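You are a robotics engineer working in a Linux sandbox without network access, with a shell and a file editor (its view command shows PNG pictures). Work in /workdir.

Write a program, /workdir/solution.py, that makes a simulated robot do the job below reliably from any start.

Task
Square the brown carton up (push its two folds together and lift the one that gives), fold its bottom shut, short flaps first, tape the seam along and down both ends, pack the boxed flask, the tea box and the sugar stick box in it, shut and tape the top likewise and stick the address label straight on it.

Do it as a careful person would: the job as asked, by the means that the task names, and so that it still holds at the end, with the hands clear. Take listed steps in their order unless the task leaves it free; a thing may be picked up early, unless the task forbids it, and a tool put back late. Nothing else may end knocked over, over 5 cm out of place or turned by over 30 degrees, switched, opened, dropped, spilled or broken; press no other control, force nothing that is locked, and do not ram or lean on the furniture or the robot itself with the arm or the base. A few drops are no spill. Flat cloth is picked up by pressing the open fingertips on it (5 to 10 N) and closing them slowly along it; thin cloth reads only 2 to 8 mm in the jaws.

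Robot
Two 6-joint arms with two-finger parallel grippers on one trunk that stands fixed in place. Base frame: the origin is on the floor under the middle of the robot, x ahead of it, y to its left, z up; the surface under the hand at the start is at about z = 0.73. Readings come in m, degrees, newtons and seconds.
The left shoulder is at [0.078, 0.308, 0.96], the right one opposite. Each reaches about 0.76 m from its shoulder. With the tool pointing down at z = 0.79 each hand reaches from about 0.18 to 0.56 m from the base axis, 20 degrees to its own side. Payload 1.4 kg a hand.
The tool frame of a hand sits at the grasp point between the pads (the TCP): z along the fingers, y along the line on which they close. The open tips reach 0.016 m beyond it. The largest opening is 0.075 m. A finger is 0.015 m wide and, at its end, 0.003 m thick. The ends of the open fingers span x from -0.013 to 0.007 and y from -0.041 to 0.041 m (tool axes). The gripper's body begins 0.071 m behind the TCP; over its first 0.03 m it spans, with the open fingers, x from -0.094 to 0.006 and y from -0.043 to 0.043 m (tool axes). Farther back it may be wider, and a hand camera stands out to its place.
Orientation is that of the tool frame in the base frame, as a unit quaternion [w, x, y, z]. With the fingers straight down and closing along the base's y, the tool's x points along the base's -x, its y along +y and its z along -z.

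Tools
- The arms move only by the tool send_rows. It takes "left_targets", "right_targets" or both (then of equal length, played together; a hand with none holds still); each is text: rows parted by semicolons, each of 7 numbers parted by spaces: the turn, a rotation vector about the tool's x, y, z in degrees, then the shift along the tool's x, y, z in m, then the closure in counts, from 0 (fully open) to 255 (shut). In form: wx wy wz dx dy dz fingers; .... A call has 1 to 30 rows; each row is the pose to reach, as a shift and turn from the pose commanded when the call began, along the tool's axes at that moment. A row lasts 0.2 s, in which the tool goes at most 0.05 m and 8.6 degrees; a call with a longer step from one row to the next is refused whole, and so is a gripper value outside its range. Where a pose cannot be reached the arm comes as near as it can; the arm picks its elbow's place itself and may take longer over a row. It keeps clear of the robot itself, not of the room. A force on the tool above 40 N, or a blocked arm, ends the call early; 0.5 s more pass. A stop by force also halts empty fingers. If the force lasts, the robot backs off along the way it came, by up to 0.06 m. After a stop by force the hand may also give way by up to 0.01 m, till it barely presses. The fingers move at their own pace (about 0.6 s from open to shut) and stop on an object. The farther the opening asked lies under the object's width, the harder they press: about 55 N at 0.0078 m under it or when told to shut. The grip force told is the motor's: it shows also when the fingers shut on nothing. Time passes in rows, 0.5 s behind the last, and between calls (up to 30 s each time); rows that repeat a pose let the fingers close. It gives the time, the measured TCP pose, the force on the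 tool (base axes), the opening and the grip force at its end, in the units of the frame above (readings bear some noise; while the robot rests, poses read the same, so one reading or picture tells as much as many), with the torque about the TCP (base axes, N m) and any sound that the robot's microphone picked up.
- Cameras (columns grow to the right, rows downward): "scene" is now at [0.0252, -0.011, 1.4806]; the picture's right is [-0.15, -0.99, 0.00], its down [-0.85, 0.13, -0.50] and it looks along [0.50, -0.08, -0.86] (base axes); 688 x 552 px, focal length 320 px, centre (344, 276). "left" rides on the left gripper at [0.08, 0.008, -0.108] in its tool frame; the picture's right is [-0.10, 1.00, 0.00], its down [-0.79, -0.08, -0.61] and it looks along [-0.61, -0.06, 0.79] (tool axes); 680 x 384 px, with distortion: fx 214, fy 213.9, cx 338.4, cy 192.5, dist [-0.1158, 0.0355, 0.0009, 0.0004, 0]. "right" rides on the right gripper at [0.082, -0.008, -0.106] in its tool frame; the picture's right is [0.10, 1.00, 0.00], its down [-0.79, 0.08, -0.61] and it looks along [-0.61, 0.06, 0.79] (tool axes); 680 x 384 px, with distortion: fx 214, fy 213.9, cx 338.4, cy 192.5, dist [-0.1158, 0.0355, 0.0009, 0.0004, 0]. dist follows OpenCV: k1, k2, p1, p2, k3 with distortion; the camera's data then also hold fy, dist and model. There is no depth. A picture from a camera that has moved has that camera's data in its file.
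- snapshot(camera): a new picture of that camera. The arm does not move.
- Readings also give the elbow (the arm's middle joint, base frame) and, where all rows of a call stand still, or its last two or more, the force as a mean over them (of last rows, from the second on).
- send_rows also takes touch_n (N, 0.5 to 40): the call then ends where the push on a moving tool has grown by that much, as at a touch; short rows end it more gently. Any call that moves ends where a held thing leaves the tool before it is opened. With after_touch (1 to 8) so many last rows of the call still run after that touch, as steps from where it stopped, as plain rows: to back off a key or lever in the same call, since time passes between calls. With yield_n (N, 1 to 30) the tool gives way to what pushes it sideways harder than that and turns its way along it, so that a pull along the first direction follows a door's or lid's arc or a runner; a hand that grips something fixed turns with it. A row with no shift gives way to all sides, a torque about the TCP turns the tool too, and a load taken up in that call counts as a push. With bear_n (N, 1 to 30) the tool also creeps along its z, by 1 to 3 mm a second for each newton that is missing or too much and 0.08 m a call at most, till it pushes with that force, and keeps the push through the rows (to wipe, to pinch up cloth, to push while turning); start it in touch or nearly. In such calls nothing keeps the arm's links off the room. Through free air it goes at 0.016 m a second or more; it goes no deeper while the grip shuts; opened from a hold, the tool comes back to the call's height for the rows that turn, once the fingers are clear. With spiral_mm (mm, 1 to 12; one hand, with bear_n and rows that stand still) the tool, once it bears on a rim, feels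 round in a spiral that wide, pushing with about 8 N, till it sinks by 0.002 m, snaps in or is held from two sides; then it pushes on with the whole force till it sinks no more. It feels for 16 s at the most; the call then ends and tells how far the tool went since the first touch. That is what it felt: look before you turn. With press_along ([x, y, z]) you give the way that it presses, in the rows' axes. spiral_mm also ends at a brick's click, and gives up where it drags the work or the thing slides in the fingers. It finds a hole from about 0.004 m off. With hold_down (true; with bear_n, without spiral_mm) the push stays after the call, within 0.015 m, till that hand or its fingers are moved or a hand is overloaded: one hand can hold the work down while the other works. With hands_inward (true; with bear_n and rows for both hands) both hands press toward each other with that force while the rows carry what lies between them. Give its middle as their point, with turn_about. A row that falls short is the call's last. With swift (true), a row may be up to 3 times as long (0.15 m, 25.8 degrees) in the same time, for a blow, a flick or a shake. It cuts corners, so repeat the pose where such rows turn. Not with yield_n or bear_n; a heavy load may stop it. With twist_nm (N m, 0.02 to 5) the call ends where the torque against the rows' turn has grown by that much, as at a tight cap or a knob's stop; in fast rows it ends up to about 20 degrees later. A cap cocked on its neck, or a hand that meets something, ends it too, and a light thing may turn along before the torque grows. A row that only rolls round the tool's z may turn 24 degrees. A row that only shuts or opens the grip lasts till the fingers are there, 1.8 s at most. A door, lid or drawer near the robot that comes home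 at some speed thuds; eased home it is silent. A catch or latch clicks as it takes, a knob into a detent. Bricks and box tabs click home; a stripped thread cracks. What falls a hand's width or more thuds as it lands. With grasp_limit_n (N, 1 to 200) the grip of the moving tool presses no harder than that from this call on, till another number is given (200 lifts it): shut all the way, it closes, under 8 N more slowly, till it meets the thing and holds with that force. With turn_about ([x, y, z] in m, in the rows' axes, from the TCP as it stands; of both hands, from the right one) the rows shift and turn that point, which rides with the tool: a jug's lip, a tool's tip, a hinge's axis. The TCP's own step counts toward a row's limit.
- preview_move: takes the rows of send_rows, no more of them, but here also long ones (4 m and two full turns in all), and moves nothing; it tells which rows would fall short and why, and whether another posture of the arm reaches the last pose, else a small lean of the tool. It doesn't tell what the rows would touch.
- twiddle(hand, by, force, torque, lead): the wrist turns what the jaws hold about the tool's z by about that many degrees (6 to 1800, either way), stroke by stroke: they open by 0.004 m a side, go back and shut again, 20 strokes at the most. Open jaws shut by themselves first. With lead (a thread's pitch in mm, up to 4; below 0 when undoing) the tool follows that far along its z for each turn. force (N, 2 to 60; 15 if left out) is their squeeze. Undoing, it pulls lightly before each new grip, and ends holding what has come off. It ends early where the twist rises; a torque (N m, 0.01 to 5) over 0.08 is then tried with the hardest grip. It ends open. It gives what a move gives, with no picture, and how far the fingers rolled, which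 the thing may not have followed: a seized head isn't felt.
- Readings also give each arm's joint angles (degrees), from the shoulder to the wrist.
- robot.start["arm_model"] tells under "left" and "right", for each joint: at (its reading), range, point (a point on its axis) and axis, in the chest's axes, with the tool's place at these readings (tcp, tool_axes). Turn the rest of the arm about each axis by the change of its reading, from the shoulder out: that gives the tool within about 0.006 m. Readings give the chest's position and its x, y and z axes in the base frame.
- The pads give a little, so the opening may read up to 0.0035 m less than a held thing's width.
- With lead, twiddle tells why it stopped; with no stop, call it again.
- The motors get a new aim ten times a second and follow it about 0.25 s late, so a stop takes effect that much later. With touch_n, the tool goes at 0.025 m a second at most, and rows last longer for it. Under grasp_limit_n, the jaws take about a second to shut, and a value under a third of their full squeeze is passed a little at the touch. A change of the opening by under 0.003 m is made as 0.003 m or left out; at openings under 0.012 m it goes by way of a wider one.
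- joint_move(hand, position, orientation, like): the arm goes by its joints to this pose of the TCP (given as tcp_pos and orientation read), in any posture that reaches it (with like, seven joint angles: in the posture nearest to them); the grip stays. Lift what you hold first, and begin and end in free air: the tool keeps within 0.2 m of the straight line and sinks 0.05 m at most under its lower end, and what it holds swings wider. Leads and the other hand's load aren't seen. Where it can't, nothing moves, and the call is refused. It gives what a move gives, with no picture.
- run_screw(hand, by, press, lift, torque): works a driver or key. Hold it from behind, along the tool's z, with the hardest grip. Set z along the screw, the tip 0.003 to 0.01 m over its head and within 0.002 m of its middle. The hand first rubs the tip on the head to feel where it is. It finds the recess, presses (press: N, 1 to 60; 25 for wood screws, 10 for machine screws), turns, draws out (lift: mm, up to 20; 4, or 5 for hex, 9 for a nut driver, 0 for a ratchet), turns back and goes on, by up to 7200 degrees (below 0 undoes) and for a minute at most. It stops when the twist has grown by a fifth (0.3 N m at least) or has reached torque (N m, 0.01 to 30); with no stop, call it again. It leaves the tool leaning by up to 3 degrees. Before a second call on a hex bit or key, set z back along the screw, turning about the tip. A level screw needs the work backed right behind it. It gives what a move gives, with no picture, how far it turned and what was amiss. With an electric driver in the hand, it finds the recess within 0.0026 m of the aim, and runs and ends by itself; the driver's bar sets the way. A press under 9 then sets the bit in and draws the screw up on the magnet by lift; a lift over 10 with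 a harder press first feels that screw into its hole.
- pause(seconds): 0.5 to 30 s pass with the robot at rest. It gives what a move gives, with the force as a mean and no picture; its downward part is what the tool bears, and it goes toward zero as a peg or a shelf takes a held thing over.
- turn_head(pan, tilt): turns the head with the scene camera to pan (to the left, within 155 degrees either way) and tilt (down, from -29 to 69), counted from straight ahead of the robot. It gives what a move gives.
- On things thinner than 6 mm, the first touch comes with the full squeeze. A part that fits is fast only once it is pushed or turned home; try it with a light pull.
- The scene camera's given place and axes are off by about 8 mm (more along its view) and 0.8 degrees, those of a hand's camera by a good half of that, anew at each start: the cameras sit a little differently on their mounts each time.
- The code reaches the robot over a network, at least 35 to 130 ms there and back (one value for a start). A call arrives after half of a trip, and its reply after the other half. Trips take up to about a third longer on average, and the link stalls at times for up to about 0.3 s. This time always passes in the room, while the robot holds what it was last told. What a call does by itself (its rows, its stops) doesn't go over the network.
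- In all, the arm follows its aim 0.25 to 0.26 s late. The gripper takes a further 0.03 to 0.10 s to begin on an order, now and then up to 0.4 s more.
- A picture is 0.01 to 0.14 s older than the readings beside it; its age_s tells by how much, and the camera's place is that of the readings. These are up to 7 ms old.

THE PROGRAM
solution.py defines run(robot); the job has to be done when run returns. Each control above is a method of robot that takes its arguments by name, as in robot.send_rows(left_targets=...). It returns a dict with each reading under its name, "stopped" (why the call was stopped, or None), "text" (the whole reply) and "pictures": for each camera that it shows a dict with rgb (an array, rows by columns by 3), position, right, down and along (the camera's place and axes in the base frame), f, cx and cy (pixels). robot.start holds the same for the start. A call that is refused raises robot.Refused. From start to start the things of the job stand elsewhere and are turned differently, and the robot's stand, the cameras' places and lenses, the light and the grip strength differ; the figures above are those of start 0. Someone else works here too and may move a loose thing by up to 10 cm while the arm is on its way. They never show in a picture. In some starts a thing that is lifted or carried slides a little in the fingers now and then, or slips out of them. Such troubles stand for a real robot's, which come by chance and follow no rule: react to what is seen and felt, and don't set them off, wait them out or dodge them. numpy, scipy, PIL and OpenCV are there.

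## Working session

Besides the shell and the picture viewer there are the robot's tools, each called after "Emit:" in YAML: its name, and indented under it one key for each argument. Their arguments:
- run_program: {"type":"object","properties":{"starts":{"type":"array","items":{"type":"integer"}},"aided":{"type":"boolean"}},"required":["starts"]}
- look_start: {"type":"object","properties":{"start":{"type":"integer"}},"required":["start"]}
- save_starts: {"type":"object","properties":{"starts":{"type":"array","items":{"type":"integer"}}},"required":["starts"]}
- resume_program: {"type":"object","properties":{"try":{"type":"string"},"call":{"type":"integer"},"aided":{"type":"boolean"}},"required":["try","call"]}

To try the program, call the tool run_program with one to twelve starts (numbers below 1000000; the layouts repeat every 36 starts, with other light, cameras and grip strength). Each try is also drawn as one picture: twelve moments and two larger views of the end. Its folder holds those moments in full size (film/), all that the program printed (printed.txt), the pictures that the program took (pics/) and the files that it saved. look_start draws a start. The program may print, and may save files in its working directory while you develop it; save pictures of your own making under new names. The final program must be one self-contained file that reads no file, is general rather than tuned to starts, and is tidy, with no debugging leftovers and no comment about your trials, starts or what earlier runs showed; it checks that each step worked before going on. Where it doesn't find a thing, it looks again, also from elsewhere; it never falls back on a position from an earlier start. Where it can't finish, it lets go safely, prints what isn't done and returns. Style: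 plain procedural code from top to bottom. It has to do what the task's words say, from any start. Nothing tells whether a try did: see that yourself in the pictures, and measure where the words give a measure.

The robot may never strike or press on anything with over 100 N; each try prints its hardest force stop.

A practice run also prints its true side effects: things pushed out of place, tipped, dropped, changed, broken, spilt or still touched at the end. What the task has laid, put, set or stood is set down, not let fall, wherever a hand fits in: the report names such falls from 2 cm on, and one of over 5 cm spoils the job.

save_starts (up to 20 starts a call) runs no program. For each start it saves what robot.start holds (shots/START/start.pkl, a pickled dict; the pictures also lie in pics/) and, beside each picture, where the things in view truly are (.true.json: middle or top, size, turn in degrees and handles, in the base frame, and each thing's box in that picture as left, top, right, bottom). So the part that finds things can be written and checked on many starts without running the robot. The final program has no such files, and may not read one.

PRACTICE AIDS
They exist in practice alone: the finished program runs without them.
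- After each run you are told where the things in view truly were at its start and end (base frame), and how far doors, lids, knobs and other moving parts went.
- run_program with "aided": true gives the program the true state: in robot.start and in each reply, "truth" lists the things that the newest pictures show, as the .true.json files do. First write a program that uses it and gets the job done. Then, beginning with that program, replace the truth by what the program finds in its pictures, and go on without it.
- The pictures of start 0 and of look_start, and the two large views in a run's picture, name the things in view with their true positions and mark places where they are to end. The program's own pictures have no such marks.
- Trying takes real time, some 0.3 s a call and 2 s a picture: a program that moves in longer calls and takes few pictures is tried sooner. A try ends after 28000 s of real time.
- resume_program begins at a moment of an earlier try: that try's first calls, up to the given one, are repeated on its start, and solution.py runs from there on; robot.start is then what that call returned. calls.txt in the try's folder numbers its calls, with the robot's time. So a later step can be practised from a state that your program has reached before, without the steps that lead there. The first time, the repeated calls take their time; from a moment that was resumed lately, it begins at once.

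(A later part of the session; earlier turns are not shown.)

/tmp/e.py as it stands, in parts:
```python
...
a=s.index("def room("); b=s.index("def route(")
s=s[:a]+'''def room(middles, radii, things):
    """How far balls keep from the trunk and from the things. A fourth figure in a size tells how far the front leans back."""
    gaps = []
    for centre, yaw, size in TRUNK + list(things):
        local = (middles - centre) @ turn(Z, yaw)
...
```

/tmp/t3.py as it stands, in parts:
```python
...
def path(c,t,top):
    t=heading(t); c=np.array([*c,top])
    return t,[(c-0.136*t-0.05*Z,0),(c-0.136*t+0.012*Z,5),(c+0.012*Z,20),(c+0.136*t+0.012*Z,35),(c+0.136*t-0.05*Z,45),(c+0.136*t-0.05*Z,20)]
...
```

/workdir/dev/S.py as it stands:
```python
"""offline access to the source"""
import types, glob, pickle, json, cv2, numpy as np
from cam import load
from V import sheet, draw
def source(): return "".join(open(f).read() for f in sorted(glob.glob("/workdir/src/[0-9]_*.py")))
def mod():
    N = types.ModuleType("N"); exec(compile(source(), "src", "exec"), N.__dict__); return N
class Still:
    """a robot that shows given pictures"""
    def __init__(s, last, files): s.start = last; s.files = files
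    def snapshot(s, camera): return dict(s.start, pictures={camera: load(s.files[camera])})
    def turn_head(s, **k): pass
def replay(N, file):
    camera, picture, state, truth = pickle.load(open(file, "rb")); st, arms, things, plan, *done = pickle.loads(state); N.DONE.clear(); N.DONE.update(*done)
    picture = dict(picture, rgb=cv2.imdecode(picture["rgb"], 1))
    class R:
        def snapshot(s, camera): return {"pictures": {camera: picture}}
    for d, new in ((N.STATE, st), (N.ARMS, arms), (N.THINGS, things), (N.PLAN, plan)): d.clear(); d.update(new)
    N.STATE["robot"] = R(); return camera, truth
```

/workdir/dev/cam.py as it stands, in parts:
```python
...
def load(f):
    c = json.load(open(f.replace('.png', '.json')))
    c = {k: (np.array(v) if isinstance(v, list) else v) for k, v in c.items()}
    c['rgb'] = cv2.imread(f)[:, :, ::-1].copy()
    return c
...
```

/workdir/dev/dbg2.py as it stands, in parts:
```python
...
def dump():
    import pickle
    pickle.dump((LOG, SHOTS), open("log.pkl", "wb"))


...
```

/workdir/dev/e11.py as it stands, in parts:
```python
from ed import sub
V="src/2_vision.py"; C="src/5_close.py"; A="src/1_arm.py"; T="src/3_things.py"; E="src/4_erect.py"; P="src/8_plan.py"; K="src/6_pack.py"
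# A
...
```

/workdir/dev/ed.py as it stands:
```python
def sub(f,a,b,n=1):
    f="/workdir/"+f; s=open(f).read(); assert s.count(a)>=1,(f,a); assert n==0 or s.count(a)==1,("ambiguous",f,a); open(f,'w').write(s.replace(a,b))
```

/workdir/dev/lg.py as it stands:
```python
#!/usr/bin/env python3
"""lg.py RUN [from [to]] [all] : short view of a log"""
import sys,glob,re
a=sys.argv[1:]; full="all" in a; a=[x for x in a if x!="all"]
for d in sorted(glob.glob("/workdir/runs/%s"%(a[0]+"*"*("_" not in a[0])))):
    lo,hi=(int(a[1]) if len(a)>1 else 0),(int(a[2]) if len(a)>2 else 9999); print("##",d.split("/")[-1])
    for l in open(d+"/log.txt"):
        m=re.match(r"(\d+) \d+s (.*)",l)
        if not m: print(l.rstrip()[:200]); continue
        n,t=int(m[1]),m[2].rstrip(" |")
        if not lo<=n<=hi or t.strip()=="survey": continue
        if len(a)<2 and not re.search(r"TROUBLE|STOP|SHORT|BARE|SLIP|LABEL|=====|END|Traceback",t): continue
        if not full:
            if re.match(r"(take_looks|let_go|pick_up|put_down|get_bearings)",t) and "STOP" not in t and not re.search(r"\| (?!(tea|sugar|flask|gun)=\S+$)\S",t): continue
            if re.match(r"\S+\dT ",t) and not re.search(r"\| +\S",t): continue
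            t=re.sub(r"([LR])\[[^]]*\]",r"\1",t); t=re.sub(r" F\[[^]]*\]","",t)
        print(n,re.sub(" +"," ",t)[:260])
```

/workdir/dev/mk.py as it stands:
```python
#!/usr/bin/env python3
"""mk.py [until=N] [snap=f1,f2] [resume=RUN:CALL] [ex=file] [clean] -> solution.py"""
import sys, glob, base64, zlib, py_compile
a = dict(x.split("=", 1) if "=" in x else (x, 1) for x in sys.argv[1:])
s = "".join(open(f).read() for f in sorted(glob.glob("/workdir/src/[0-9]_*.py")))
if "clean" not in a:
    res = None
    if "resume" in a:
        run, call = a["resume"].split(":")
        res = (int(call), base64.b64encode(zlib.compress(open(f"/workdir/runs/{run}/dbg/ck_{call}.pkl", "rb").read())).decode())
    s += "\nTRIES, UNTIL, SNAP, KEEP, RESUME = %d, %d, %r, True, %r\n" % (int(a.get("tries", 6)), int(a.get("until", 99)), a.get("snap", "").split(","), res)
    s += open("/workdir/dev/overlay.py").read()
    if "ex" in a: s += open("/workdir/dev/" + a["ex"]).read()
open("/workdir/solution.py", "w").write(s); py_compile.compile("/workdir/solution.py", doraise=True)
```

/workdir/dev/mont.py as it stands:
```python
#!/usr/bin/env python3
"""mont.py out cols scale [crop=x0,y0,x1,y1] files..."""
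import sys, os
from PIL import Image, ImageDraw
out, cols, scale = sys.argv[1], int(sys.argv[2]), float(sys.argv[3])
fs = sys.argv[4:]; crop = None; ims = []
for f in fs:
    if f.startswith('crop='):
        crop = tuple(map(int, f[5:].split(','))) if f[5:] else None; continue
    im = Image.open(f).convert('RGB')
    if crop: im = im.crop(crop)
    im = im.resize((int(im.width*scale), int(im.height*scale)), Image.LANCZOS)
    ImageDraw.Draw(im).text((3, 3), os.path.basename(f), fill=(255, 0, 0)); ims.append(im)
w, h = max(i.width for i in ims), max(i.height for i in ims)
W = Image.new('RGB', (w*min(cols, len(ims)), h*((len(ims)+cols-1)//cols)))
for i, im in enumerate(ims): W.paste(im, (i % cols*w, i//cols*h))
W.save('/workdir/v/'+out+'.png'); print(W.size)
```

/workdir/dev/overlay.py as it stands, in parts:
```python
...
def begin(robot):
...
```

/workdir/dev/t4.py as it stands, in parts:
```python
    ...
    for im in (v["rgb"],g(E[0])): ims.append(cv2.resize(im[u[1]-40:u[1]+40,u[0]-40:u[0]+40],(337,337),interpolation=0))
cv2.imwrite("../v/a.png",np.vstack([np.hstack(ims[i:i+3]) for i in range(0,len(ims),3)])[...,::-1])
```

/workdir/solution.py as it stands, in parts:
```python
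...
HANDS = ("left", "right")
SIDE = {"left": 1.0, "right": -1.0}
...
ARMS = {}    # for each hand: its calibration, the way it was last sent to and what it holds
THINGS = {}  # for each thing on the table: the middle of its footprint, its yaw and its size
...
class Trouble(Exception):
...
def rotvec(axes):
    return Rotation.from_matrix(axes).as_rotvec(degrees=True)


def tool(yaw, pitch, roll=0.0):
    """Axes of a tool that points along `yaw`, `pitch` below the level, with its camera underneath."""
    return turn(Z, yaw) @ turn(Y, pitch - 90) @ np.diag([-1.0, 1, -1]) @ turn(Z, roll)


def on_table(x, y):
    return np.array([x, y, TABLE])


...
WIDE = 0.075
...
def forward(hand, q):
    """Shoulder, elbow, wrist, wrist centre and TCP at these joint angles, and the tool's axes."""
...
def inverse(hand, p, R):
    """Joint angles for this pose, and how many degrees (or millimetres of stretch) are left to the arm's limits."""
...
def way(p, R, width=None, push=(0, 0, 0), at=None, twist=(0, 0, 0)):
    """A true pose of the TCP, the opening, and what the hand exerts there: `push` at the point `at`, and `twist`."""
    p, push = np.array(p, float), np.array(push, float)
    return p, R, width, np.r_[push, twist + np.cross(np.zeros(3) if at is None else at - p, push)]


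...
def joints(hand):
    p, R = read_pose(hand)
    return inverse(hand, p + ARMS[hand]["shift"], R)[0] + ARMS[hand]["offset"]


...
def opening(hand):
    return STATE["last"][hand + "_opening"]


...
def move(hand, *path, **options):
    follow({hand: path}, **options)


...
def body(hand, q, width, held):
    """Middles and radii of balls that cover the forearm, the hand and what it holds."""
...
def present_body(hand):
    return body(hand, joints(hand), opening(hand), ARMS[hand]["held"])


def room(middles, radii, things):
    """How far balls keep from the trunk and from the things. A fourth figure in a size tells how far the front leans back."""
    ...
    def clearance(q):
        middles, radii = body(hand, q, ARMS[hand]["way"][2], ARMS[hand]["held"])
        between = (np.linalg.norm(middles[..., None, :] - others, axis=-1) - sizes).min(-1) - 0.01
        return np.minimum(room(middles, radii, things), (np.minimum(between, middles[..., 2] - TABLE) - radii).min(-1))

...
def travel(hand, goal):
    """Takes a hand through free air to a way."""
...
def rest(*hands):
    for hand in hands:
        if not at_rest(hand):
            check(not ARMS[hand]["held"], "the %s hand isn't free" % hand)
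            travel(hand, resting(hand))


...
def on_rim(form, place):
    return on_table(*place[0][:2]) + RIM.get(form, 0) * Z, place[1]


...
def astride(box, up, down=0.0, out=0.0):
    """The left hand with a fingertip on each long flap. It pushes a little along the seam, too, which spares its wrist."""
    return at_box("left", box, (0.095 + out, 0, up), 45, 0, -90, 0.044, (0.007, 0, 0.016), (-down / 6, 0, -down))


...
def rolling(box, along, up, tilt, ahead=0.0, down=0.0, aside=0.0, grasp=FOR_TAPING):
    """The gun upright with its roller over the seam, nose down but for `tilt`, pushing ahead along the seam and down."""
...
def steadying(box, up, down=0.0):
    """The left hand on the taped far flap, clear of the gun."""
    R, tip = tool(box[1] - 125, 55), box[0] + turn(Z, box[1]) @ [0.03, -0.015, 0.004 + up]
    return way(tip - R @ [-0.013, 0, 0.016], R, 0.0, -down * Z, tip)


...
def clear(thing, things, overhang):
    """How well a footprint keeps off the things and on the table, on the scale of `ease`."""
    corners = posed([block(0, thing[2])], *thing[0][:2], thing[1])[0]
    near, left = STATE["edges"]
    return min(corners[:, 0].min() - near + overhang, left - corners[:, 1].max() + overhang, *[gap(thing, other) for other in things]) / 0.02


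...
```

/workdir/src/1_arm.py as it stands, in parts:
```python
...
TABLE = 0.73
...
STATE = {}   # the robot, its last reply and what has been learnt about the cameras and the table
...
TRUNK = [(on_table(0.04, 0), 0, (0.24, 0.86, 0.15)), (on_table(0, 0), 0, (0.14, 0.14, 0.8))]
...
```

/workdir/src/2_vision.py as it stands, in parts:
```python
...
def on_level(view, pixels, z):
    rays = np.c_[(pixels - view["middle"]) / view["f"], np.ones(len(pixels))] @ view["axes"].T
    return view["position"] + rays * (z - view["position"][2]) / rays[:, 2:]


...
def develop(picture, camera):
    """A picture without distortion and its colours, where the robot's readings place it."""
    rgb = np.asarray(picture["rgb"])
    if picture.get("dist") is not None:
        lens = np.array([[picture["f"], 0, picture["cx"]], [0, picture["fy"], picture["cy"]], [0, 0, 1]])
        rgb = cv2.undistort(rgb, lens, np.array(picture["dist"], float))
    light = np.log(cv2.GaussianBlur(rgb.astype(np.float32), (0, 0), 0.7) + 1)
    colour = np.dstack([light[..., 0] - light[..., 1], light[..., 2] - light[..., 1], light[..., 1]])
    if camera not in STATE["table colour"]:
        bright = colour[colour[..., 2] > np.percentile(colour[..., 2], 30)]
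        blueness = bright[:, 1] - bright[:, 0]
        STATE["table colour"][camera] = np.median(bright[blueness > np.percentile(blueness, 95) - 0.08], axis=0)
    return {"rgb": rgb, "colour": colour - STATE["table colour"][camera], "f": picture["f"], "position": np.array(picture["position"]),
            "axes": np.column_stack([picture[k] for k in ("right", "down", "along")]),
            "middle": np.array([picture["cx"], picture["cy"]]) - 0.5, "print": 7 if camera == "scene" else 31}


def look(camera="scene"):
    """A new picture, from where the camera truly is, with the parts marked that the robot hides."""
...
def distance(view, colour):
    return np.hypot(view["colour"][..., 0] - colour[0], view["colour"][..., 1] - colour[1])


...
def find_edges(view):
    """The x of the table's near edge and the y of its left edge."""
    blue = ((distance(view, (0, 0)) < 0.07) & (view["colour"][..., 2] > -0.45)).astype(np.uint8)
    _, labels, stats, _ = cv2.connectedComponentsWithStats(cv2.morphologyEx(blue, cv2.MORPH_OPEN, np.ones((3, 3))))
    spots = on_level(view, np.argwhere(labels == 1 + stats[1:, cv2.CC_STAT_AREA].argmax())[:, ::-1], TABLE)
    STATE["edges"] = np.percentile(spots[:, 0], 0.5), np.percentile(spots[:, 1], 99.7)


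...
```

```bash
cd /workdir
python3 dev/lg.py 102_start11 0 14 all | cut -c1-200; ls runs/102_start11/dbg | head; python3 dev/mont.py a 2 1 runs/102_start11/dbg/00[3-6]_scene*.jpg
```

```text
## 102_start11
0 ===== 0 find the things real 0s
1 get_bearings:896T |L[201,558,1017] e[1,-2,-3] r1 F[2,3,2] o74.9
2 get_bearings:896T |R[200,-560,1020] e[0,1,0] r0 F[-1,2,-1] o74.9
14  survey [flask 0.00 ] [tea 0.00 ] [sugar 0.00 ] [flat 0.91 [414,-182] -5] [gun 0.79 [524,-562] 11 err [0,5] 2] [feeder 0.00 ] [leaflet 0.74 [717,-224] 15] [flask 0.00 ] [tea 0.00 ] [sugar 0.00 ] [f
14 ===== 0 find the things real 16s
004_scene_calibrate_scene.jpg
005_scene_get_bearings.jpg
007_scene_get_bearings.jpg
010_scene_get_bearings.jpg
013_scene_get_bearings.jpg
016_scene_calibrate_scene.jpg
017_scene_get_bearings.jpg
019_scene_get_bearings.jpg
022_scene_get_bearings.jpg
025_scene_get_bearings.jpg
(1376, 552)
```

View /workdir/v/a.png

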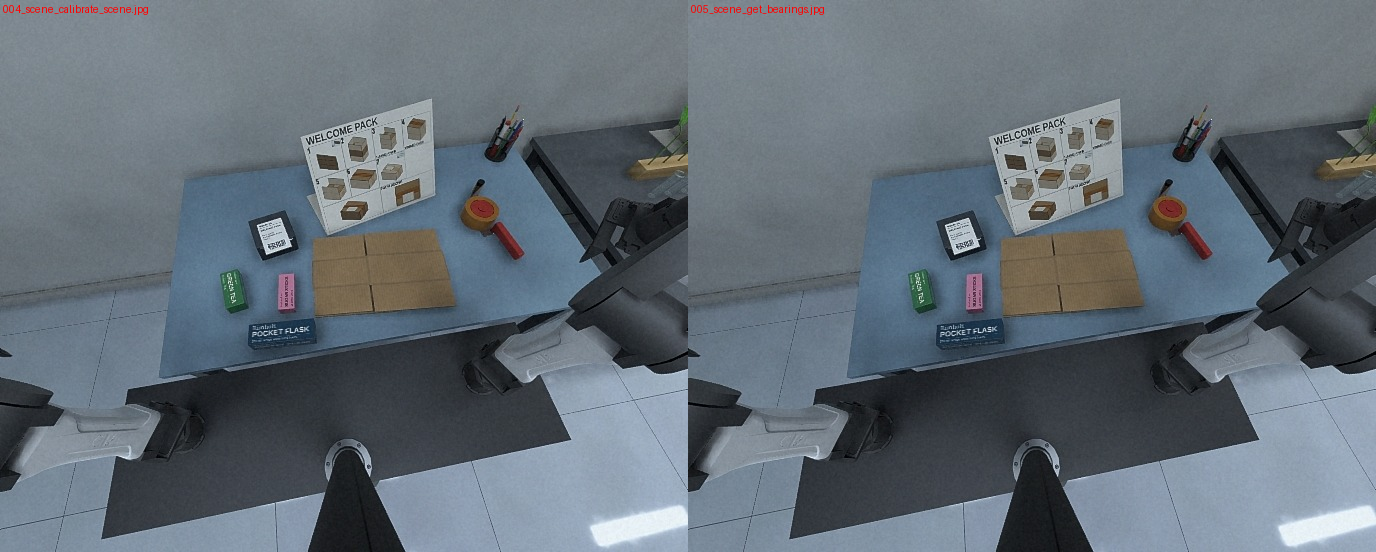

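```bash
cd /workdir/dev; export OMP_NUM_THREADS=1 OPENBLAS_NUM_THREADS=1; cat > t6.py <<'E'
from S import *
N=mod()
replay(N,"/workdir/runs/102_start11/dbg/look_005.pkl"); v=N.look(); print(N.STATE["edges"],N.STATE["table colour"])
d=N.distance(v,(0,0)); c=v["colour"]
g=lambda a,lo,hi:np.clip((a-lo)/(hi-lo)*255,0,255).astype(np.uint8)
cv2.imwrite("../v/a.png",np.hstack([g(d,0,.2),g((d<.07)&(c[...,2]>-.45),0,1)])[60:450])
for x,y in ((200,250),(200,350),(330,340),(500,290),(230,290),(285,330),(150,200),(100,350)): print((x,y),c[y-3:y+4,x-3:x+4].mean((0,1)).round(2),c[y-3:y+4,x-3:x+4].std((0,1)).round(2))
E
python3 t6.py
```

```text
(np.float64(0.20187441186949706), np.float64(0.050202986136267336)) {'scene': array([-0.24655247,  0.17211962,  4.729643  ], dtype=float32)}
(200, 250) [-0.02  0.    0.01] [0.01 0.01 0.01]
(200, 350) [-0.01  0.01 -0.14] [0.01 0.01 0.01]
(330, 340) [-0.   0.  -0.1] [0.01 0.01 0.03]
(500, 290) [ 0.02 -0.    0.03] [0.01 0.01 0.01]
(230, 290) [-0.2  -0.42  0.06] [0.18 0.1  0.19]
(285, 330) [-0.11  0.05 -0.38] [0.16 0.08 0.34]
(150, 200) [ 0.17 -0.1   0.01] [0.01 0.01 0.01]
(100, 350) [ 0.11 -0.06  0.04] [0.01 0.01 0.05]
```

View /workdir/v/a.png

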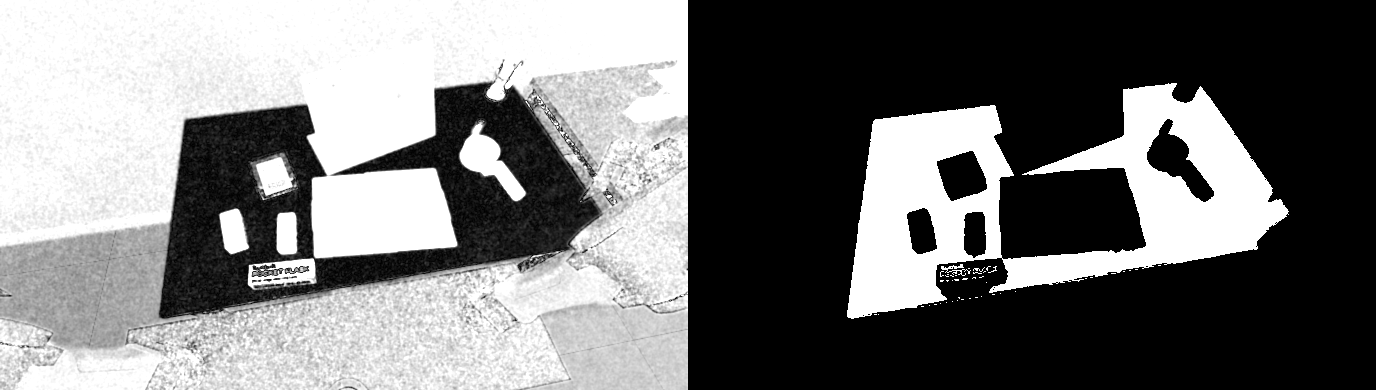

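```bash
cd /workdir; cat > /tmp/e.py <<'E'
import sys,re; sys.path.insert(0,"dev")
from ed import sub
sub("src/2_vision.py",'''    spots = on_level(view, np.argwhere(labels == 1 + stats[1:, cv2.CC_STAT_AREA].argmax())[:, ::-1], TABLE)
''','''    areas = np.r_[0, stats[1:, cv2.CC_STAT_AREA]]
    spots = on_level(view, np.argwhere(areas[labels] > 0.15 * areas.max())[:, ::-1], TABLE)
''')
E
python3 /tmp/e.py; python3 dev/lg.py 102_start13 | head -12| cut -c1-150; grep " plan " runs/102_start13/log.txt | head -1 | cut -c1-330; sed -n '/^def standing_up/,$p' src/4_erect.py | sed -n 11,62p
```

```text
## 102_start13
0 ===== 0 find the things real 0s
30 ===== 1 square the carton real 41s
95 SHORT pop_open:1129 left row 5 (row 5: the arm would meet the robot's body; short by 0.007 m and 1.0 degrees)
106 ===== 2 stand it bottom up real 200s
110 SHORT stand_up:1209 right row 20 (row 20: the arm would meet the robot's body; short by 0.012 m and 4.0 degrees)
111 SHORT stand_up:1209 right row 1 (row 1: the arm would meet the robot's body; short by 0.028 m and 6.0 degrees)
112 SHORT stand_up:1209 right row 1 (row 1: the arm would meet the robot's body; short by 0.024 m and 6.0 degrees)
113 SHORT stand_up:1209 right row 1 (row 1: the arm would meet the robot's body; short by 0.025 m and 6.0 degrees)
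114 SHORT stand_up:1209 right row 1 (row 1: the arm would meet the robot's body; short by 0.028 m and 7.0 degrees)
114 TROUBLE stand_up:1209 the right hand doesn't get there
116 SHORT let_go:1017 right row 4 (row 4: the arm would meet the robot's body; short by 0.015 m and 4.0 degrees)
31 45s   plan gun=[420,-500]65(0.8) shut upright=[455,-170]5(0.8) tape upright=[480,-150]60(0.4) shut bottom up=[415,-150]5(0.8) tape bottom up=[440,-130]67(0.6) pack=[400,-80]35(0.8) lift=[500,-130]67(0.8) on end=[430,-110]0(0.8) square=[334,-230]5(0.6) 6.4s

def standing_ease(form, start, goal, things, first=0):
    """How well the right hand can stand the carton up, and its best swing for that."""
    stages = ((0, 34, 0, 0, 0, 0.045, 0.05), (0, 34, 0, 0), (42, 42, 42, 0.4), (64, 64, 64, 1, 0.008), (78, 66, 66, 1), (90, 54, 88, 1, 0.02, 0.035, WIDE))[first:]
    return max((ease("right", [standing_up(form, start, goal, swing, *stage) for stage in stages], things) - abs(swing - 20) / 300, swing)
               for swing in (0, 10, 20, 35))


def stand_up(goal):
    """Pinches the upper near flap and stands the carton on its far end. `goal` has the yaw of the way it tips."""
    form, start = STATE["form"], find_carton()
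    swing = standing_ease(form, start, goal, obstacles("carton"))[1]

    def at(*stage):
        return standing_up(form, start, goal, swing, *stage)

    travel("right", at(0, 34, 0, 0, 0, 0.045, 0.05))
    confirm_carton()
    move("right", at(0, 34, 0, 0, 0, 0, 0.05), *[at(0, 34, 5, 0, 0, 0, 0.014)] * 3, at(22, 34, 27, 0, 0, 0, 0.014), speed=0.1, grasp_limit_n=15)
    move("right", at(22, 34, 30, 0))
    check(opening("right") > 0.0015, "the flap isn't in the jaws")
    move("right", at(34, 34, 34, 0.1, 0.004), at(42, 42, 42, 0.4, 0.012), at(55, 55, 55, 0.8, 0.012), at(64, 64, 64, 1, 0.008), speed=0.12, spin=30)
    move("right", at(66, 66, 66, 1, -0.002), at(78, 66, 66, 1, -0.002), speed=0.06, spin=25)
    note_carton(*(("bottom up", goal) if form == "lying" else ("upright", (goal[0], goal[1] + 90))))
    move("right", *[at(78, 66, 72, 1, 0, 0, 0.02)] * 2, at(84, 64, 84, 1, 0, 0, 0.03), at(90, 62, 92, 1, 0, 0, 0.04),
         at(90, 62, 86, 1, 0, 0, WIDE), at(90, 54, 88, 1, 0.02, 0.035, WIDE), speed=0.06)
    rest("right")
    recognise_carton()


def stand_bottom_up():
    prepare()
    stand_up(PLAN["shut bottom up"])


HIGH_HOLD = ((0, 0.045, 0.035), (0, 0, 0.035, 3))
LOW_HOLD = ((0, 0.028, 0.005), (0, 0, 0, 5))
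TIPPING = ((10, 0, 0.005, 5), (25, 0, 0.005, 5), (45, 0, 0.005, 5), (60, 0, 0.012, 5), (90, 0, 0.04, 5))


def pivot(start, goal, k):
    """The spot under the pinch at the near end of the bottom-up carton, and the way to its far end, toward which it is tipped by `k`."""
    first, last = on_table(*start[0][:2]) + 0.1 * heading(start[1] + 90), goal[0] + 0.04 * heading(goal[1])
    return first + (last - first) * min(k / 70, 1), np.interp(k, (25, 70), (start[1] - 90, goal[1]))


def swept(start, goal):
    """Footprints of the lower part of the carton on its way."""
    stages = [(*pivot(start, goal, k), ahead) for k, ahead in ((15, 0.204), (30, 0.176), (50, 0.14), (70, 0.13))]
    return [(near + (ahead - 0.03) / 2 * heading(yaw), yaw, (ahead + 0.03, 0.177, 0.08)) for near, yaw, ahead in stages]

Traceback (most recent call last):
  File "/workdir/dev/lg.py", line 17, in <module>
    print(n,re.sub(" +"," ",t)[:260])
    ~~~~~^^^^^^^^^^^^^^^^^^^^^^^^^^^^
BrokenPipeError: [Errno 32] Broken pipe
```

```bash
cd /workdir; python3 dev/lg.py 102_start13 88 122 all | cut -c1-190; python3 dev/mont.py a 3 0.66 runs/102_start13/dbg/{109,115}_scene*.jpg runs/102_start13/film/*11*.png; ls runs/102_start13/film
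```

```text
## 102_start13
88 square_carton:1178T |L[202,560,1019] e[2,0,-1] r0 F[1,3,3] o74.9
89 square_carton:1178T |R[202,-560,1018] e[2,0,-2] r0 F[2,-2,1] o74.9
90  survey [flat 0.93 [335,-230] 6]
91 pop_open:1124T |L[307,3,804] e[3,0,0] r1 F[1,0,1] o0.0
92 pop_open:1125T |R[356,-468,813] e[0,-1,3] r0 F[-1,0,2] o18.5
93  find
94 pop_open:1127 |L[305,3,760] e[1,0,1] r0 F[-1,1,3] o0.0 |R[357,-470,768] e[1,-2,4] r0 F[0,0,0] o18.5
95 SHORT pop_open:1129 left row 5 (row 5: the arm would meet the robot's body; short by 0.007 m and 1.0 degrees)
95 pop_open:1129 |L[303,4,746] e[-1,1,2] r0 F[-1,4,6] o0.0 |R[355,-468,750] e[-1,0,0] r0 F[-2,1,3] o18.5
96 pop_open:1132 |L e[-1,1,2] r0 F[-2,3,6] o0.0 |R[354,-431,750] e[3,2,1] r1 F[-2,-6,4] o18.5 | C=[327,-127,732,-84,0]
97 pop_open:1137 |L[304,5,746] e[0,1,2] r1 F[-3,10,8] o0.0 |R[349,-404,881] e[0,2,-9] r1 F[-1,-8,1] o18.2 | C=[325,-122,761,-85,14] lw=13
98 pop_open:1139 |L[304,5,747] e[0,0,2] r1 F[-2,8,6] o0.0 |R[339,-386,890] e[-10,21,0] r5 F[1,-5,2] o18.5 | C=[323,-126,747,-86,7] lw=36
99 over_fold:1149 |L[305,4,746] e[1,0,2] r1 F[-2,5,5] o0.0 |R[332,-211,916] e[1,-1,6] r1 F[-3,-1,7] o0.0 | C=[324,-128,733,-86,1] lw=102
100 over_fold:1150 |L[290,140,924] e[1,-4,0] r4 F[1,-1,-2] o0.0 |R e[1,-1,6] r1 F[-2,-1,8] o0.0
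101 over_fold:1153 |R[337,-230,910] e[1,16,-4] r3 F[1,3,4] o0.0 | C=[328,-169,732,-86,0] lw=110
102 over_fold:1155 |R[344,-278,955] e[2,2,-5] r0 F[-2,-1,-2] o0.0 | lw=80
104 over_fold:1156T |L[204,557,1021] e[4,-3,1] r0 F[-1,-3,-3] o74.5
105 over_fold:1156T |R[200,-559,1014] e[0,1,-6] r1 F[1,-1,-1] o74.5
106  find [flat 0.52 [356,-243] 9]
106  carton recognise_carton:831 lying 0.89 [327,-173] 4 sh-8 lying:0.89 bottom up:0.85
106 ===== 2 stand it bottom up real 200s
107  carton prepare:1986 lying 0.89 [327,-173] 4 sh-8
108  survey [flask 0.75 [496,243] -22 err [1,2] -0] [tea 0.83 [349,167] 15 err [0,2] -0]
108  plan lift=[500,-130]67(0.8) 0.6s
109  carton stand_up:1203 lying 0.89 [327,-173] 4 sh-8
110 SHORT stand_up:1209 right row 20 (row 20: the arm would meet the robot's body; short by 0.012 m and 4.0 degrees)
111 SHORT stand_up:1209 right row 1 (row 1: the arm would meet the robot's body; short by 0.028 m and 6.0 degrees)
112 SHORT stand_up:1209 right row 1 (row 1: the arm would meet the robot's body; short by 0.024 m and 6.0 degrees)
113 SHORT stand_up:1209 right row 1 (row 1: the arm would meet the robot's body; short by 0.025 m and 6.0 degrees)
114 SHORT stand_up:1209 right row 1 (row 1: the arm would meet the robot's body; short by 0.028 m and 7.0 degrees)
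114 stand_up:1209T |R[185,-157,1034] e[17,27,106] r30 F[2,7,12] o49.7
114 TROUBLE stand_up:1209 the right hand doesn't get there
116 SHORT let_go:1017 right row 4 (row 4: the arm would meet the robot's body; short by 0.015 m and 4.0 degrees)
116 let_go:1017 |R[185,-157,1034] e[53,21,-39] r0 F[2,7,11] o64.8
118 SHORT stand_back:2036 right row 1 (row 1: the arm would meet the robot's body; short by 0.006 m and 2.0 degrees)
119 SHORT stand_back:2036 right row 1 (row 1: the arm would meet the robot's body; short by 0.013 m and 6.0 degrees)
120 SHORT stand_back:2036 right row 1 (row 1: the arm would meet the robot's body; short by 0.013 m and 7.0 degrees)
121 stand_back:2036T |R[201,-562,1014] e[1,-2,-6] r3 F[-1,1,-2] o74.5
(1362, 364)
00_0s.png
01_29s.png
02_86s.png
03_121s.png
04_180s.png
05_210s.png
06_246s.png
07_278s.png
08_310s.png
09_330s.png
10_347s.png
11_366s.png
```

View /workdir/v/a.png

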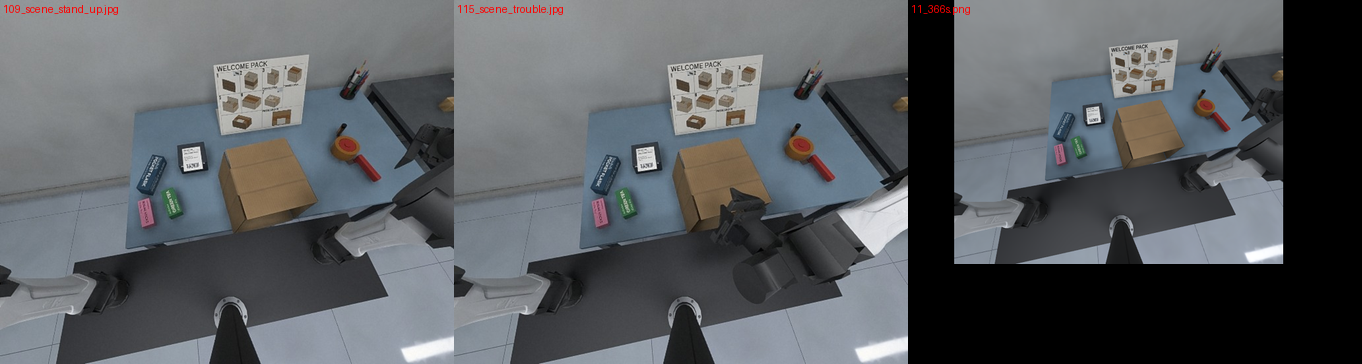

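```bash
cd /workdir; ls runs | grep -E "^095"; cat dev/x2.py | head -50; grep -h -o "would meet[^;]*" runs/{099,101,102}*/log.txt | sort | uniq -c; grep -E "SHORT" runs/{099,101,102}*/log.txt | grep -v start13 | awk '{print $1,$4,$5,$10,$11,$12,$13,$14,$15,$16,$17,$18}' | sed 's/runs.//;s/.log.txt//' | head -30
```

```text
095_start22


def experiment(robot):
    rest(*HANDS)
    travel("right", way([0.62, -0.3, 1.05], tool(0, 30), WIDE))
    def show(tag, r):
        STATE["last"] = r
        print(tag, r["time_s"], mm(read_pose("right")[0] - ARMS["right"]["aim"][0]), r["stopped"], [(k, v) for k, v in r.items() if "reach" in k])
    show("0", STATE["last"])
    show("out and back", robot.send_rows(right_targets="; ".join("0 0 0 0 0 %.3f 0" % d for d in (0.04, 0.08, 0.12, 0.16, 0.2, 0.24, 0.2, 0.16, 0.12, 0.08, 0.04, 0))))
    p, R = ARMS["right"]["aim"]
    x, y, z, w = Rotation.from_matrix(R).as_quat()
    show("joint", robot.joint_move(hand="right", position=p.tolist(), orientation=[w, x, y, z]))
    show("joint", robot.joint_move(hand="right", position=p.tolist(), orientation=[w, x, y, z]))
    show("out", robot.send_rows(right_targets="; ".join("0 0 0 0 0 %.3f 0" % d for d in (0.04, 0.08, 0.12, 0.16, 0.2, 0.24))))
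    show("back", robot.send_rows(right_targets="; ".join("0 0 0 0 0 %.3f 0" % -d for d in (0.04, 0.08, 0.12))))
     30 would meet the other arm
    151 would meet the robot's body
099_start4:323 lay_on_end:1227 right the arm would meet the robot's body; short by
099_start4:324 lay_on_end:1227 right the arm would meet the robot's body; short by
099_start7:374 let_go:1006 left joint 4 at its end (1 is at the
102_start19:101 stand_up:1209 right the arm would meet the robot's body; short by
102_start19:102 stand_up:1209 right the arm would meet the robot's body; short by
102_start19:103 stand_up:1209 right the arm would meet the robot's body; short by
102_start9:252 end_strip:1623 right the arm would meet the other arm; short by
102_start9:253 end_strip:1623 right the arm would meet the other arm; short by
102_start9:254 end_strip:1623 right the arm would meet the other arm; short by
102_start9:255 end_strip:1623 right the arm would meet the other arm; short by
102_start9:256 end_strip:1624 right the arm would meet the other arm; short by
102_start9:267 end_strip:1633 right the arm would meet the other arm; short by
102_start9:332 end_strip:1623 right the arm would meet the other arm; short by
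102_start9:333 end_strip:1623 right the arm would meet the other arm; short by
102_start9:334 end_strip:1623 right the arm would meet the other arm; short by
102_start9:335 end_strip:1623 right the arm would meet the other arm; short by
102_start9:336 end_strip:1623 right the arm would meet the other arm; short by
102_start9:337 end_strip:1624 right the arm would meet the other arm; short by
102_start9:347 end_strip:1628 right the arm would meet the other arm; short by
102_start9:349 end_strip:1633 right the arm would meet the other arm; short by
102_start9:413 end_strip:1623 right the arm would meet the other arm; short by
102_start9:414 end_strip:1623 right the arm would meet the other arm; short by
102_start9:415 end_strip:1623 right the arm would meet the other arm; short by
102_start9:416 end_strip:1623 right the arm would meet the other arm; short by
102_start9:417 end_strip:1623 right the arm would meet the other arm; short by
102_start9:418 end_strip:1624 right the arm would meet the other arm; short by
102_start9:430 end_strip:1633 right the arm would meet the other arm; short by
102_start9:492 end_strip:1623 right the arm would meet the other arm; short by
102_start9:493 end_strip:1623 right the arm would meet the other arm; short by
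102_start9:494 end_strip:1623 right the arm would meet the other arm; short by
```

```bash
cd /workdir; grep -E " plan .*tape|carton hold_s|BARE|SLIP" runs/102_start9/log.txt | cut -c1-260 | head -16; python3 dev/lg.py 102_start9 247 258 | cut -c1-170; sed -n '/^def lay_on_end/,$p' src/4_erect.py
```

```text
31 47s   plan gun=[420,-500]65(0.8) shut upright=[475,-150]5(0.8) tape upright=[480,-150]55(0.4) shut bottom up=[435,-150]5(0.8) tape bottom up=[480,-90]60(0.7) pack=[420,-60]35(0.8) lift=[500,-90]60(0.8) on end=[430,-110]0(0.8) square=[464,-105]15(0.5) 8.9s
209 388s   carton hold_shut:1469 bottom up 0.86 [486,-88] 57 sh-4 err [10,-2] 0  
215 399s   carton hold_shut:1477 bottom up 0.87 [485,-83] 58 sh-1 err [7,-4] 1  
220 412s   carton hold_shut:1485 bottom up 0.85 [483,-82] 58 sh-5 err [4,-4] 1  
230 428s   SLIP [2,0,1] -1.9  err[4,-2,-1] tilt 90.2 err[6,0,1] tilt 92.1 true 91
282 512s   BARE 24
284 517s   BARE 2
294 532s   carton hold_sealed:1679 bottom up 0.87 [484,-84] 57 sh-4 err [8,-1] 0  
304 549s   SLIP [2,0,1] -2.2  err[5,-1,-4] tilt 90.2 err[7,1,-2] tilt 92.4 true 91
364 638s   BARE 22
366 642s   BARE 0
376 657s   carton hold_sealed:1679 bottom up 0.87 [485,-84] 57 sh-3 err [9,-1] 0  
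385 672s   SLIP [3,0,2] -2.3  err[5,-3,-2] tilt 89.9 err[7,1,1] tilt 92.2 true 91
445 760s   BARE 20
447 765s   BARE 0
457 780s   carton hold_sealed:1679 bottom up 0.87 [485,-84] 57 sh-4 err [8,-1] 0  
## 102_start9
247 run_strip:1612 |L e[-1,1,7] r0 o0.0 |R e[-4,2,1] r2 o22.0 | kt=1
248 end_strip:1623 |L e[-1,1,7] r0 o0.0 |R e[-3,2,3] r2 o22.0 ro[109,2,10] | gun=[331,4,1066,-32,90] rip
249 end_strip:1623 |L e[-1,1,7] r0 o0.0 |R e[-1,-1,3] r2 o22.0 ro[116,-2,11] | gun=[325,5,1066,-33,90]
250 end_strip:1623 |L e[-1,1,7] r0 o0.0 |R e[3,-6,3] r3 o22.0 ro[119,-6,11] | gun=[320,3,1066,-34,90]
251 end_strip:1623 |L e[-1,1,7] r0 o0.0 |R e[7,-15,3] r4 o22.0 ro[121,-11,11]
252 SHORT end_strip:1623 right row 2 (row 2: the arm would meet the other arm; short by 0.005 m and 0.0 degrees)
252 end_strip:1623 |L e[-1,2,7] r0 o0.0 |R e[12,-24,4] r6 o22.0 ro[122,-13,12]
253 SHORT end_strip:1623 right row 1 (row 1: the arm would meet the other arm; short by 0.01 m and 1.0 degrees)
253 end_strip:1623 |L e[-1,2,7] r0 o0.0 |R e[18,-34,4] r6 o22.0 ro[122,-13,12]
254 SHORT end_strip:1623 right row 1 (row 1: the arm would meet the other arm; short by 0.009 m and 1.0 degrees)
254 end_strip:1623 |L e[-1,2,7] r0 o0.0 |R e[27,-39,4] r6 o22.0 ro[122,-13,12]
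255 SHORT end_strip:1623 right row 1 (row 1: the arm would meet the other arm; short by 0.008 m and 1.0 degrees)
255 end_strip:1623 |L e[-1,2,7] r0 o0.0 |R e[35,-44,4] r6 o22.0 ro[122,-13,12]
256 SHORT end_strip:1624 right row 1 (row 1: the arm would meet the other arm; short by 0.009 m and 2.0 degrees)
257 end_strip:1624 |L e[0,2,6] r0 o0.0 |R e[5,-1,25] r11 o22.0 ro[104,18,8] | gun=[324,32,1049,-27,93]
258 end_strip:1623 |L e[0,2,6] r0 o0.0 |R e[-34,25,-42] r12 o22.0 ro[154,6,-39] | gun=[306,38,1016,-25,86]
def lay_on_end():
    """Lifts the near end of the bottom-up carton between both hands till it hangs, and sets it down on its far end.
    Where the hands have no room for that, they first slide it by a higher hold."""
    prepare()
    start, roomy, goal = find_carton(), PLAN["lift"], PLAN["on end"]

    def at(*stage, place=None):
        return lambda hand: tumbling(hand, place or start, goal, *stage)

    for hand in HANDS:
        travel(hand, at(*HIGH_HOLD[0])(hand))
    confirm_carton()
    if apart(start, roomy) > 0.01:
        both(at(0, 0.015, 0.035), at(*HIGH_HOLD[1]), at(*HIGH_HOLD[1], place=blend(start, roomy, 0.5)),
             *[at(0, out, 0.035, push, place=roomy) for out, push in ((0, 3), (0, 0), (0.04, 0))], speed=0.05)
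        note_carton("bottom up", roomy, SHUT)
        start = find_carton()
    both(at(*LOW_HOLD[0]), at(0, 0.015), speed=0.12, grasp_limit_n=200)
    trim(*HANDS)
    both(at(*LOW_HOLD[1]), speed=0.06)
    both(*[at(*stage) for stage in TIPPING], speed=0.08, spin=30)
    both(at(90, 0, -0.008, 5), speed=0.06)
    untrim(*HANDS)
    both(at(90), at(90, 0.02), at(90, 0.05, 0.03), speed=0.1)
    note_carton("on end", goal)
    rest(*HANDS)
    recognise_carton()


def stand_upright():
    prepare()
    stand_up((PLAN["pack"][0], PLAN["pack"][1] - 90))
```

```bash
cd /workdir; cat > dev/x4.py <<'E'


def experiment(robot):
    THINGS.clear()
    rest(*HANDS)
    rng, data, t0 = np.random.default_rng(1), [], time.time()

    def probe(hand, qs, tag):
        p0, R0 = ARMS[hand]["aim"]
        points, axes = forward(hand, np.array(qs))
        text = "; ".join("%.3f %.3f %.3f %.5f %.5f %.5f %d" % (*rotvec(R0.T @ R), *(R0.T @ (p - p0)), round(255 * (1 - ARMS[hand]["way"][2] / WIDE))) for p, R in zip(points[4], axes))
        try:
            r = robot.robot.preview_move(**{hand + "_targets": text})
            data.append((tag, hand, np.array(qs), {h: (joints(h), opening(h)) for h in HANDS}, r["text"][:700]))
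        except robot.Refused as e:
            data.append((tag, hand, None, None, str(e)[:200]))

    def line(hand, clearance, lo, hi, tag):
        q0 = joints(hand)
        for _ in range(3000):
            q1, m = inverse(hand, rng.uniform(lo, hi), tool(rng.uniform(-70, 110) * -SIDE[hand], rng.uniform(0, 90), rng.uniform(-100, 100)))
            if m < 3 or clearance(q1[None])[0] > -0.025:
                continue
            qs = np.linspace(q0, q1, 200)
            c = clearance(qs)
            a, b = np.argmax(c < 0.06), np.argmax(c < -0.025)
            if a > 8 and b - a >= 5 and forward(hand, qs[:b])[0][4][:, 2].min() > 0.735:
                return probe(hand, np.vstack([np.linspace(q0, qs[a], 9)[1:], np.linspace(qs[a], qs[b], 23)[1:]]), tag)

    def to_body(q):
        return room(*body("right", q, 0.02, ()), [])

    for start in (way([0.45, -0.25, 0.95], tool(20, 50), 0.02), way([0.42, -0.1, 0.9], tool(50, 30, -90), 0.02), way([0.42, -0.3, 0.86], tool(0, 70), 0.02)):
        travel("right", start)
        for _ in range(170):
            line("right", to_body, (0.05, -0.5, 0.74), (0.42, 0.15, 1.1), "body")
    pickle.dump(data, open("probe.pkl", "wb"))
    print(len(data), time.time() - t0)
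    for form, x, y, yaw in (("bottom up", 0.483, -0.082, 58), ("bottom up", 0.44, -0.13, 67), ("upright", 0.46, -0.14, 52), ("upright", 0.44, -0.17, 60)):
        box = on_rim(form, (on_table(x, y), yaw))
        for left in (steadying(box, 0.01), astride(box, 0.01)):
            rest("right")
            travel("left", left)
            move("left", left)
            travel("right", way(*rolling(box, 0.0, 0.012, 20)[:2], 0.02))
            others, sizes = present_body("left")

            def to_arm(q):
                middles, radii = body("right", q, 0.02, ())
                return ((np.linalg.norm(middles[..., None, :] - others, axis=-1) - sizes).min(-1) - radii).min(-1)

            for k in range(70):
                if k < 40:
                    tilt, aside, up, skew_ = rng.uniform(30, 55), rng.uniform(-0.03, 0.05), rng.uniform(-0.06, 0.04), rng.uniform(-20, 8)
                    qs = [inverse("right", *rolling((box[0], yaw + skew_ * min(1, (j + 1) / 8)), 0.008 * j, up, 20 + (tilt - 20) * min(1, (j + 1) / 8), aside=aside)[:2])[0] for j in range(30)]
                    probe("right", qs, "gun")
                else:
                    line("right", to_arm, (0.2, -0.2, 0.8), (0.6, 0.25, 1.15), "arm")
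    pickle.dump(data, open("probe.pkl", "wb"))
    print(len(data), time.time() - t0, data[0][4][:300])
E
python3 dev/mk.py ex=x4.py; grep -n "def experiment" solution.py
```

```text
2339:def experiment(robot):
```

Emit:
run_program:
  starts: [22]
  aided: true

```text
start 22: the program ran to its end; ended at 409 s after 867 calls; force stops 0; side effects: none; picture: runs/103_start22/film.png
truly, at the start (base frame, m): brown carton middle [0.445, -0.163, 0.732], turned -85.0 degrees; boxed flask middle [0.38, 0.192, 0.757], turned -95.0 degrees; brown carton inside top [0.401, -0.167, 0.818], turned -85.0 degrees; tea box middle [0.498, 0.166, 0.751], turned -114.0 degrees; sugar stick box middle [0.627, 0.003, 0.747], turned 144.0 degrees; address label middle [0.614, 0.207, 0.805], turned -104.0 degrees; brown carton left bottom flap middle [0.353, -0.136, 0.739], turned to 0.0 degrees (shut 90.0, open 0.0); brown carton front bottom flap middle [0.352, -0.171, 0.732], turned to 0.0 degrees (shut 90.0, open 0.0); brown carton left wall middle [0.442, -0.128, 0.739], turned to 2.0 degrees (shut 90.0, open 0.0); brown carton back bottom flap middle [0.366, -0.34, 0.742], turned to 0.0 degrees (shut 90.0, open 0.0); brown carton left top flap middle [0.532, -0.12, 0.739], turned to 0.0 degrees (shut 90.0, open 0.0); brown carton back wall middle [0.459, -0.332, 0.742], turned to 178.0 degrees (shut 90.0, open 0.0); brown carton front top flap middle [0.539, -0.155, 0.732], turned to 0.0 degrees (shut 90.0, open 0.0); brown carton back top flap middle [0.553, -0.324, 0.742], turned to 0.0 degrees (shut 90.0, open 0.0)
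truly, at the end (base frame, m): brown carton middle [0.445, -0.163, 0.732], turned -85.0 degrees; boxed flask middle [0.38, 0.192, 0.757], turned -95.0 degrees; brown carton inside top [0.401, -0.167, 0.818], turned -85.0 degrees; tea box middle [0.498, 0.166, 0.751], turned -114.0 degrees; sugar stick box middle [0.627, 0.003, 0.747], turned 144.0 degrees; address label middle [0.614, 0.207, 0.805], turned -104.0 degrees; brown carton left bottom flap middle [0.353, -0.136, 0.739], turned to 0.0 degrees (shut 90.0, open 0.0); brown carton front bottom flap middle [0.352, -0.171, 0.732], turned to 0.0 degrees (shut 90.0, open 0.0); brown carton left wall middle [0.442, -0.128, 0.739], turned to 2.0 degrees (shut 90.0, open 0.0); brown carton left top flap middle [0.532, -0.12, 0.739], turned to 0.0 degrees (shut 90.0, open 0.0); brown carton back bottom flap middle [0.366, -0.34, 0.742], turned to 0.0 degrees (shut 90.0, open 0.0); brown carton back wall middle [0.459, -0.332, 0.742], turned to 178.0 degrees (shut 90.0, open 0.0); brown carton back top flap middle [0.553, -0.324, 0.742], turned to 0.0 degrees (shut 90.0, open 0.0); label feeder middle [0.639, 0.201, 0.767], turned -104.0 degrees
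truly, parts that move: brown carton left bottom flap turns from 90 (shut) to 0 (open) degrees: 0 at the start, 0 to 0 on the way, 0 at the end; brown carton front bottom flap turns from 90 (shut) to 0 (open) degrees: 0 at the start, 0 to 0 on the way, 0 at the end; brown carton left wall turns from 90 (shut) to 0 (open) degrees: 2 at the start, 2 to 2 on the way, 2 at the end; brown carton back bottom flap turns from 90 (shut) to 0 (open) degrees: 0 at the start, 0 to 0 on the way, 0 at the end; brown carton left top flap turns from 90 (shut) to 0 (open) degrees: 0 at the start, 0 to 0 on the way, 0 at the end; brown carton back wall turns from 90 (shut) to 0 (open) degrees: 178 at the start, 178 to 178 on the way, 178 at the end; brown carton front top flap turns from 90 (shut) to 0 (open) degrees: 0 at the start, 0 to 0 on the way, 0 at the end; brown carton back top flap turns from 90 (shut) to 0 (open) degrees: 0 at the start, 0 to 0 on the way, 0 at the end
510 83.660560131073
830 1235.206833600998 right hand would fall short: row 26, 27, 28, 29, 30 (row 26: the arm would meet the robot's body; short by 0.004 m and 1.0 degrees; no clear posture reaches the last pose from here; it does with the tool turned by [-8.0, 5.0, -12.0] degrees about the base axes)
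```

```bash
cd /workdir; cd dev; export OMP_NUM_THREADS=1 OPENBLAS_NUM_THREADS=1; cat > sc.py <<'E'
from S import *
import re,collections
N=mod(); last=pickle.load(open('../shots/22/start.pkl','rb'))
class R: start=last
N.begin(R())
D=pickle.load(open("../runs/103_start22/probe.pkl","rb")); B=[]
why=collections.Counter()
for tag,hand,qs,now,text in D:
    if qs is None: why[tag,"refused"]+=1; continue
    m=re.search(r"\(row (\d+): ([^;]*); short by ([\d.]+) m",text)
    why[tag,m[2][:30] if m else text[:30]]+=1
    if m and "meet" in m[2] and int(m[1])>9:
        k=int(m[1])-1; step=np.linalg.norm(np.diff(N.forward(hand,qs[k-1:k+1])[0][4],axis=0)); f=np.clip(1-float(m[3])/step,0,1)
        B.append((tag,"body" in m[2],qs[k-1]+(qs[k]-qs[k-1])*f,now,qs[:k]))
    elif not m or "meet" not in m[2]: B.append((tag,None,None,now,qs[:int(m[1])-1] if m else qs))
if __name__=="__main__":
    print(why)
    res=collections.defaultdict(list)
    for tag,isbody,q,now,free in B:
        if isbody:
            mid,rad=N.body("right",q,now["right"][1],()); T=N.TRUNK[:]; v=[]
            for t in T:
                N.TRUNK[:]=[t]; v.append(N.room(mid[:,None],rad[:,None],[]))
            N.TRUNK[:]=T; v=np.array(v); i,j=np.unravel_index(v.argmin(),v.shape); res["body",int(i),int(j)].append(v.min())
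        elif isbody is False:
            mid,rad=N.body("right",q,now["right"][1],()); m2,r2=N.body("left",*now["left"],()); v=np.linalg.norm(mid[:,None]-m2,axis=-1)-rad[:,None]-r2
            i,j=np.unravel_index(v.argmin(),v.shape); res["arm",int(i),int(j)].append(v.min())
    for k in sorted(res):
        if len(res[k])>2: print(k,len(res[k]),(1000*np.percentile(res[k],[0,25,50,75,100])).round().astype(int).tolist())
E
python3 sc.py
```

```text
Counter({('body', "the arm would meet the robot's"): 310, ('gun', 'the arm would meet the other a'): 251, ('body', 'every row is in reach'): 200, ('gun', 'every row is in reach'): 60, ('gun', "the arm would meet the robot's"): 9})
('arm', 14, 1) 8 [-1, 5, 13, 21, 22]
('body', 0, 6) 8 [-23, -18, -12, -5, 10]
('body', 0, 8) 10 [-19, -12, -6, -5, 21]
('body', 0, 9) 13 [-16, -10, -8, -2, 20]
('body', 0, 10) 31 [-19, -14, -10, -6, 8]
('body', 0, 11) 10 [-22, -16, -5, -1, 20]
('body', 0, 12) 3 [0, 5, 11, 29, 48]
('body', 0, 13) 7 [-17, -6, -2, 1, 17]
('body', 0, 14) 4 [-15, -13, -11, -9, -8]
('body', 0, 15) 47 [-23, -14, -9, -5, 12]
('body', 0, 16) 4 [-16, -10, -6, -2, 1]
('body', 0, 17) 41 [-19, -13, -6, -3, 1]
('body', 0, 19) 4 [-22, -12, -7, -6, -3]
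('body', 0, 21) 116 [-24, -14, -6, 3, 12]
('body', 1, 7) 8 [-98, -94, -87, -77, -22]
('body', 1, 21) 4 [-14, -10, -8, -7, -4]
```

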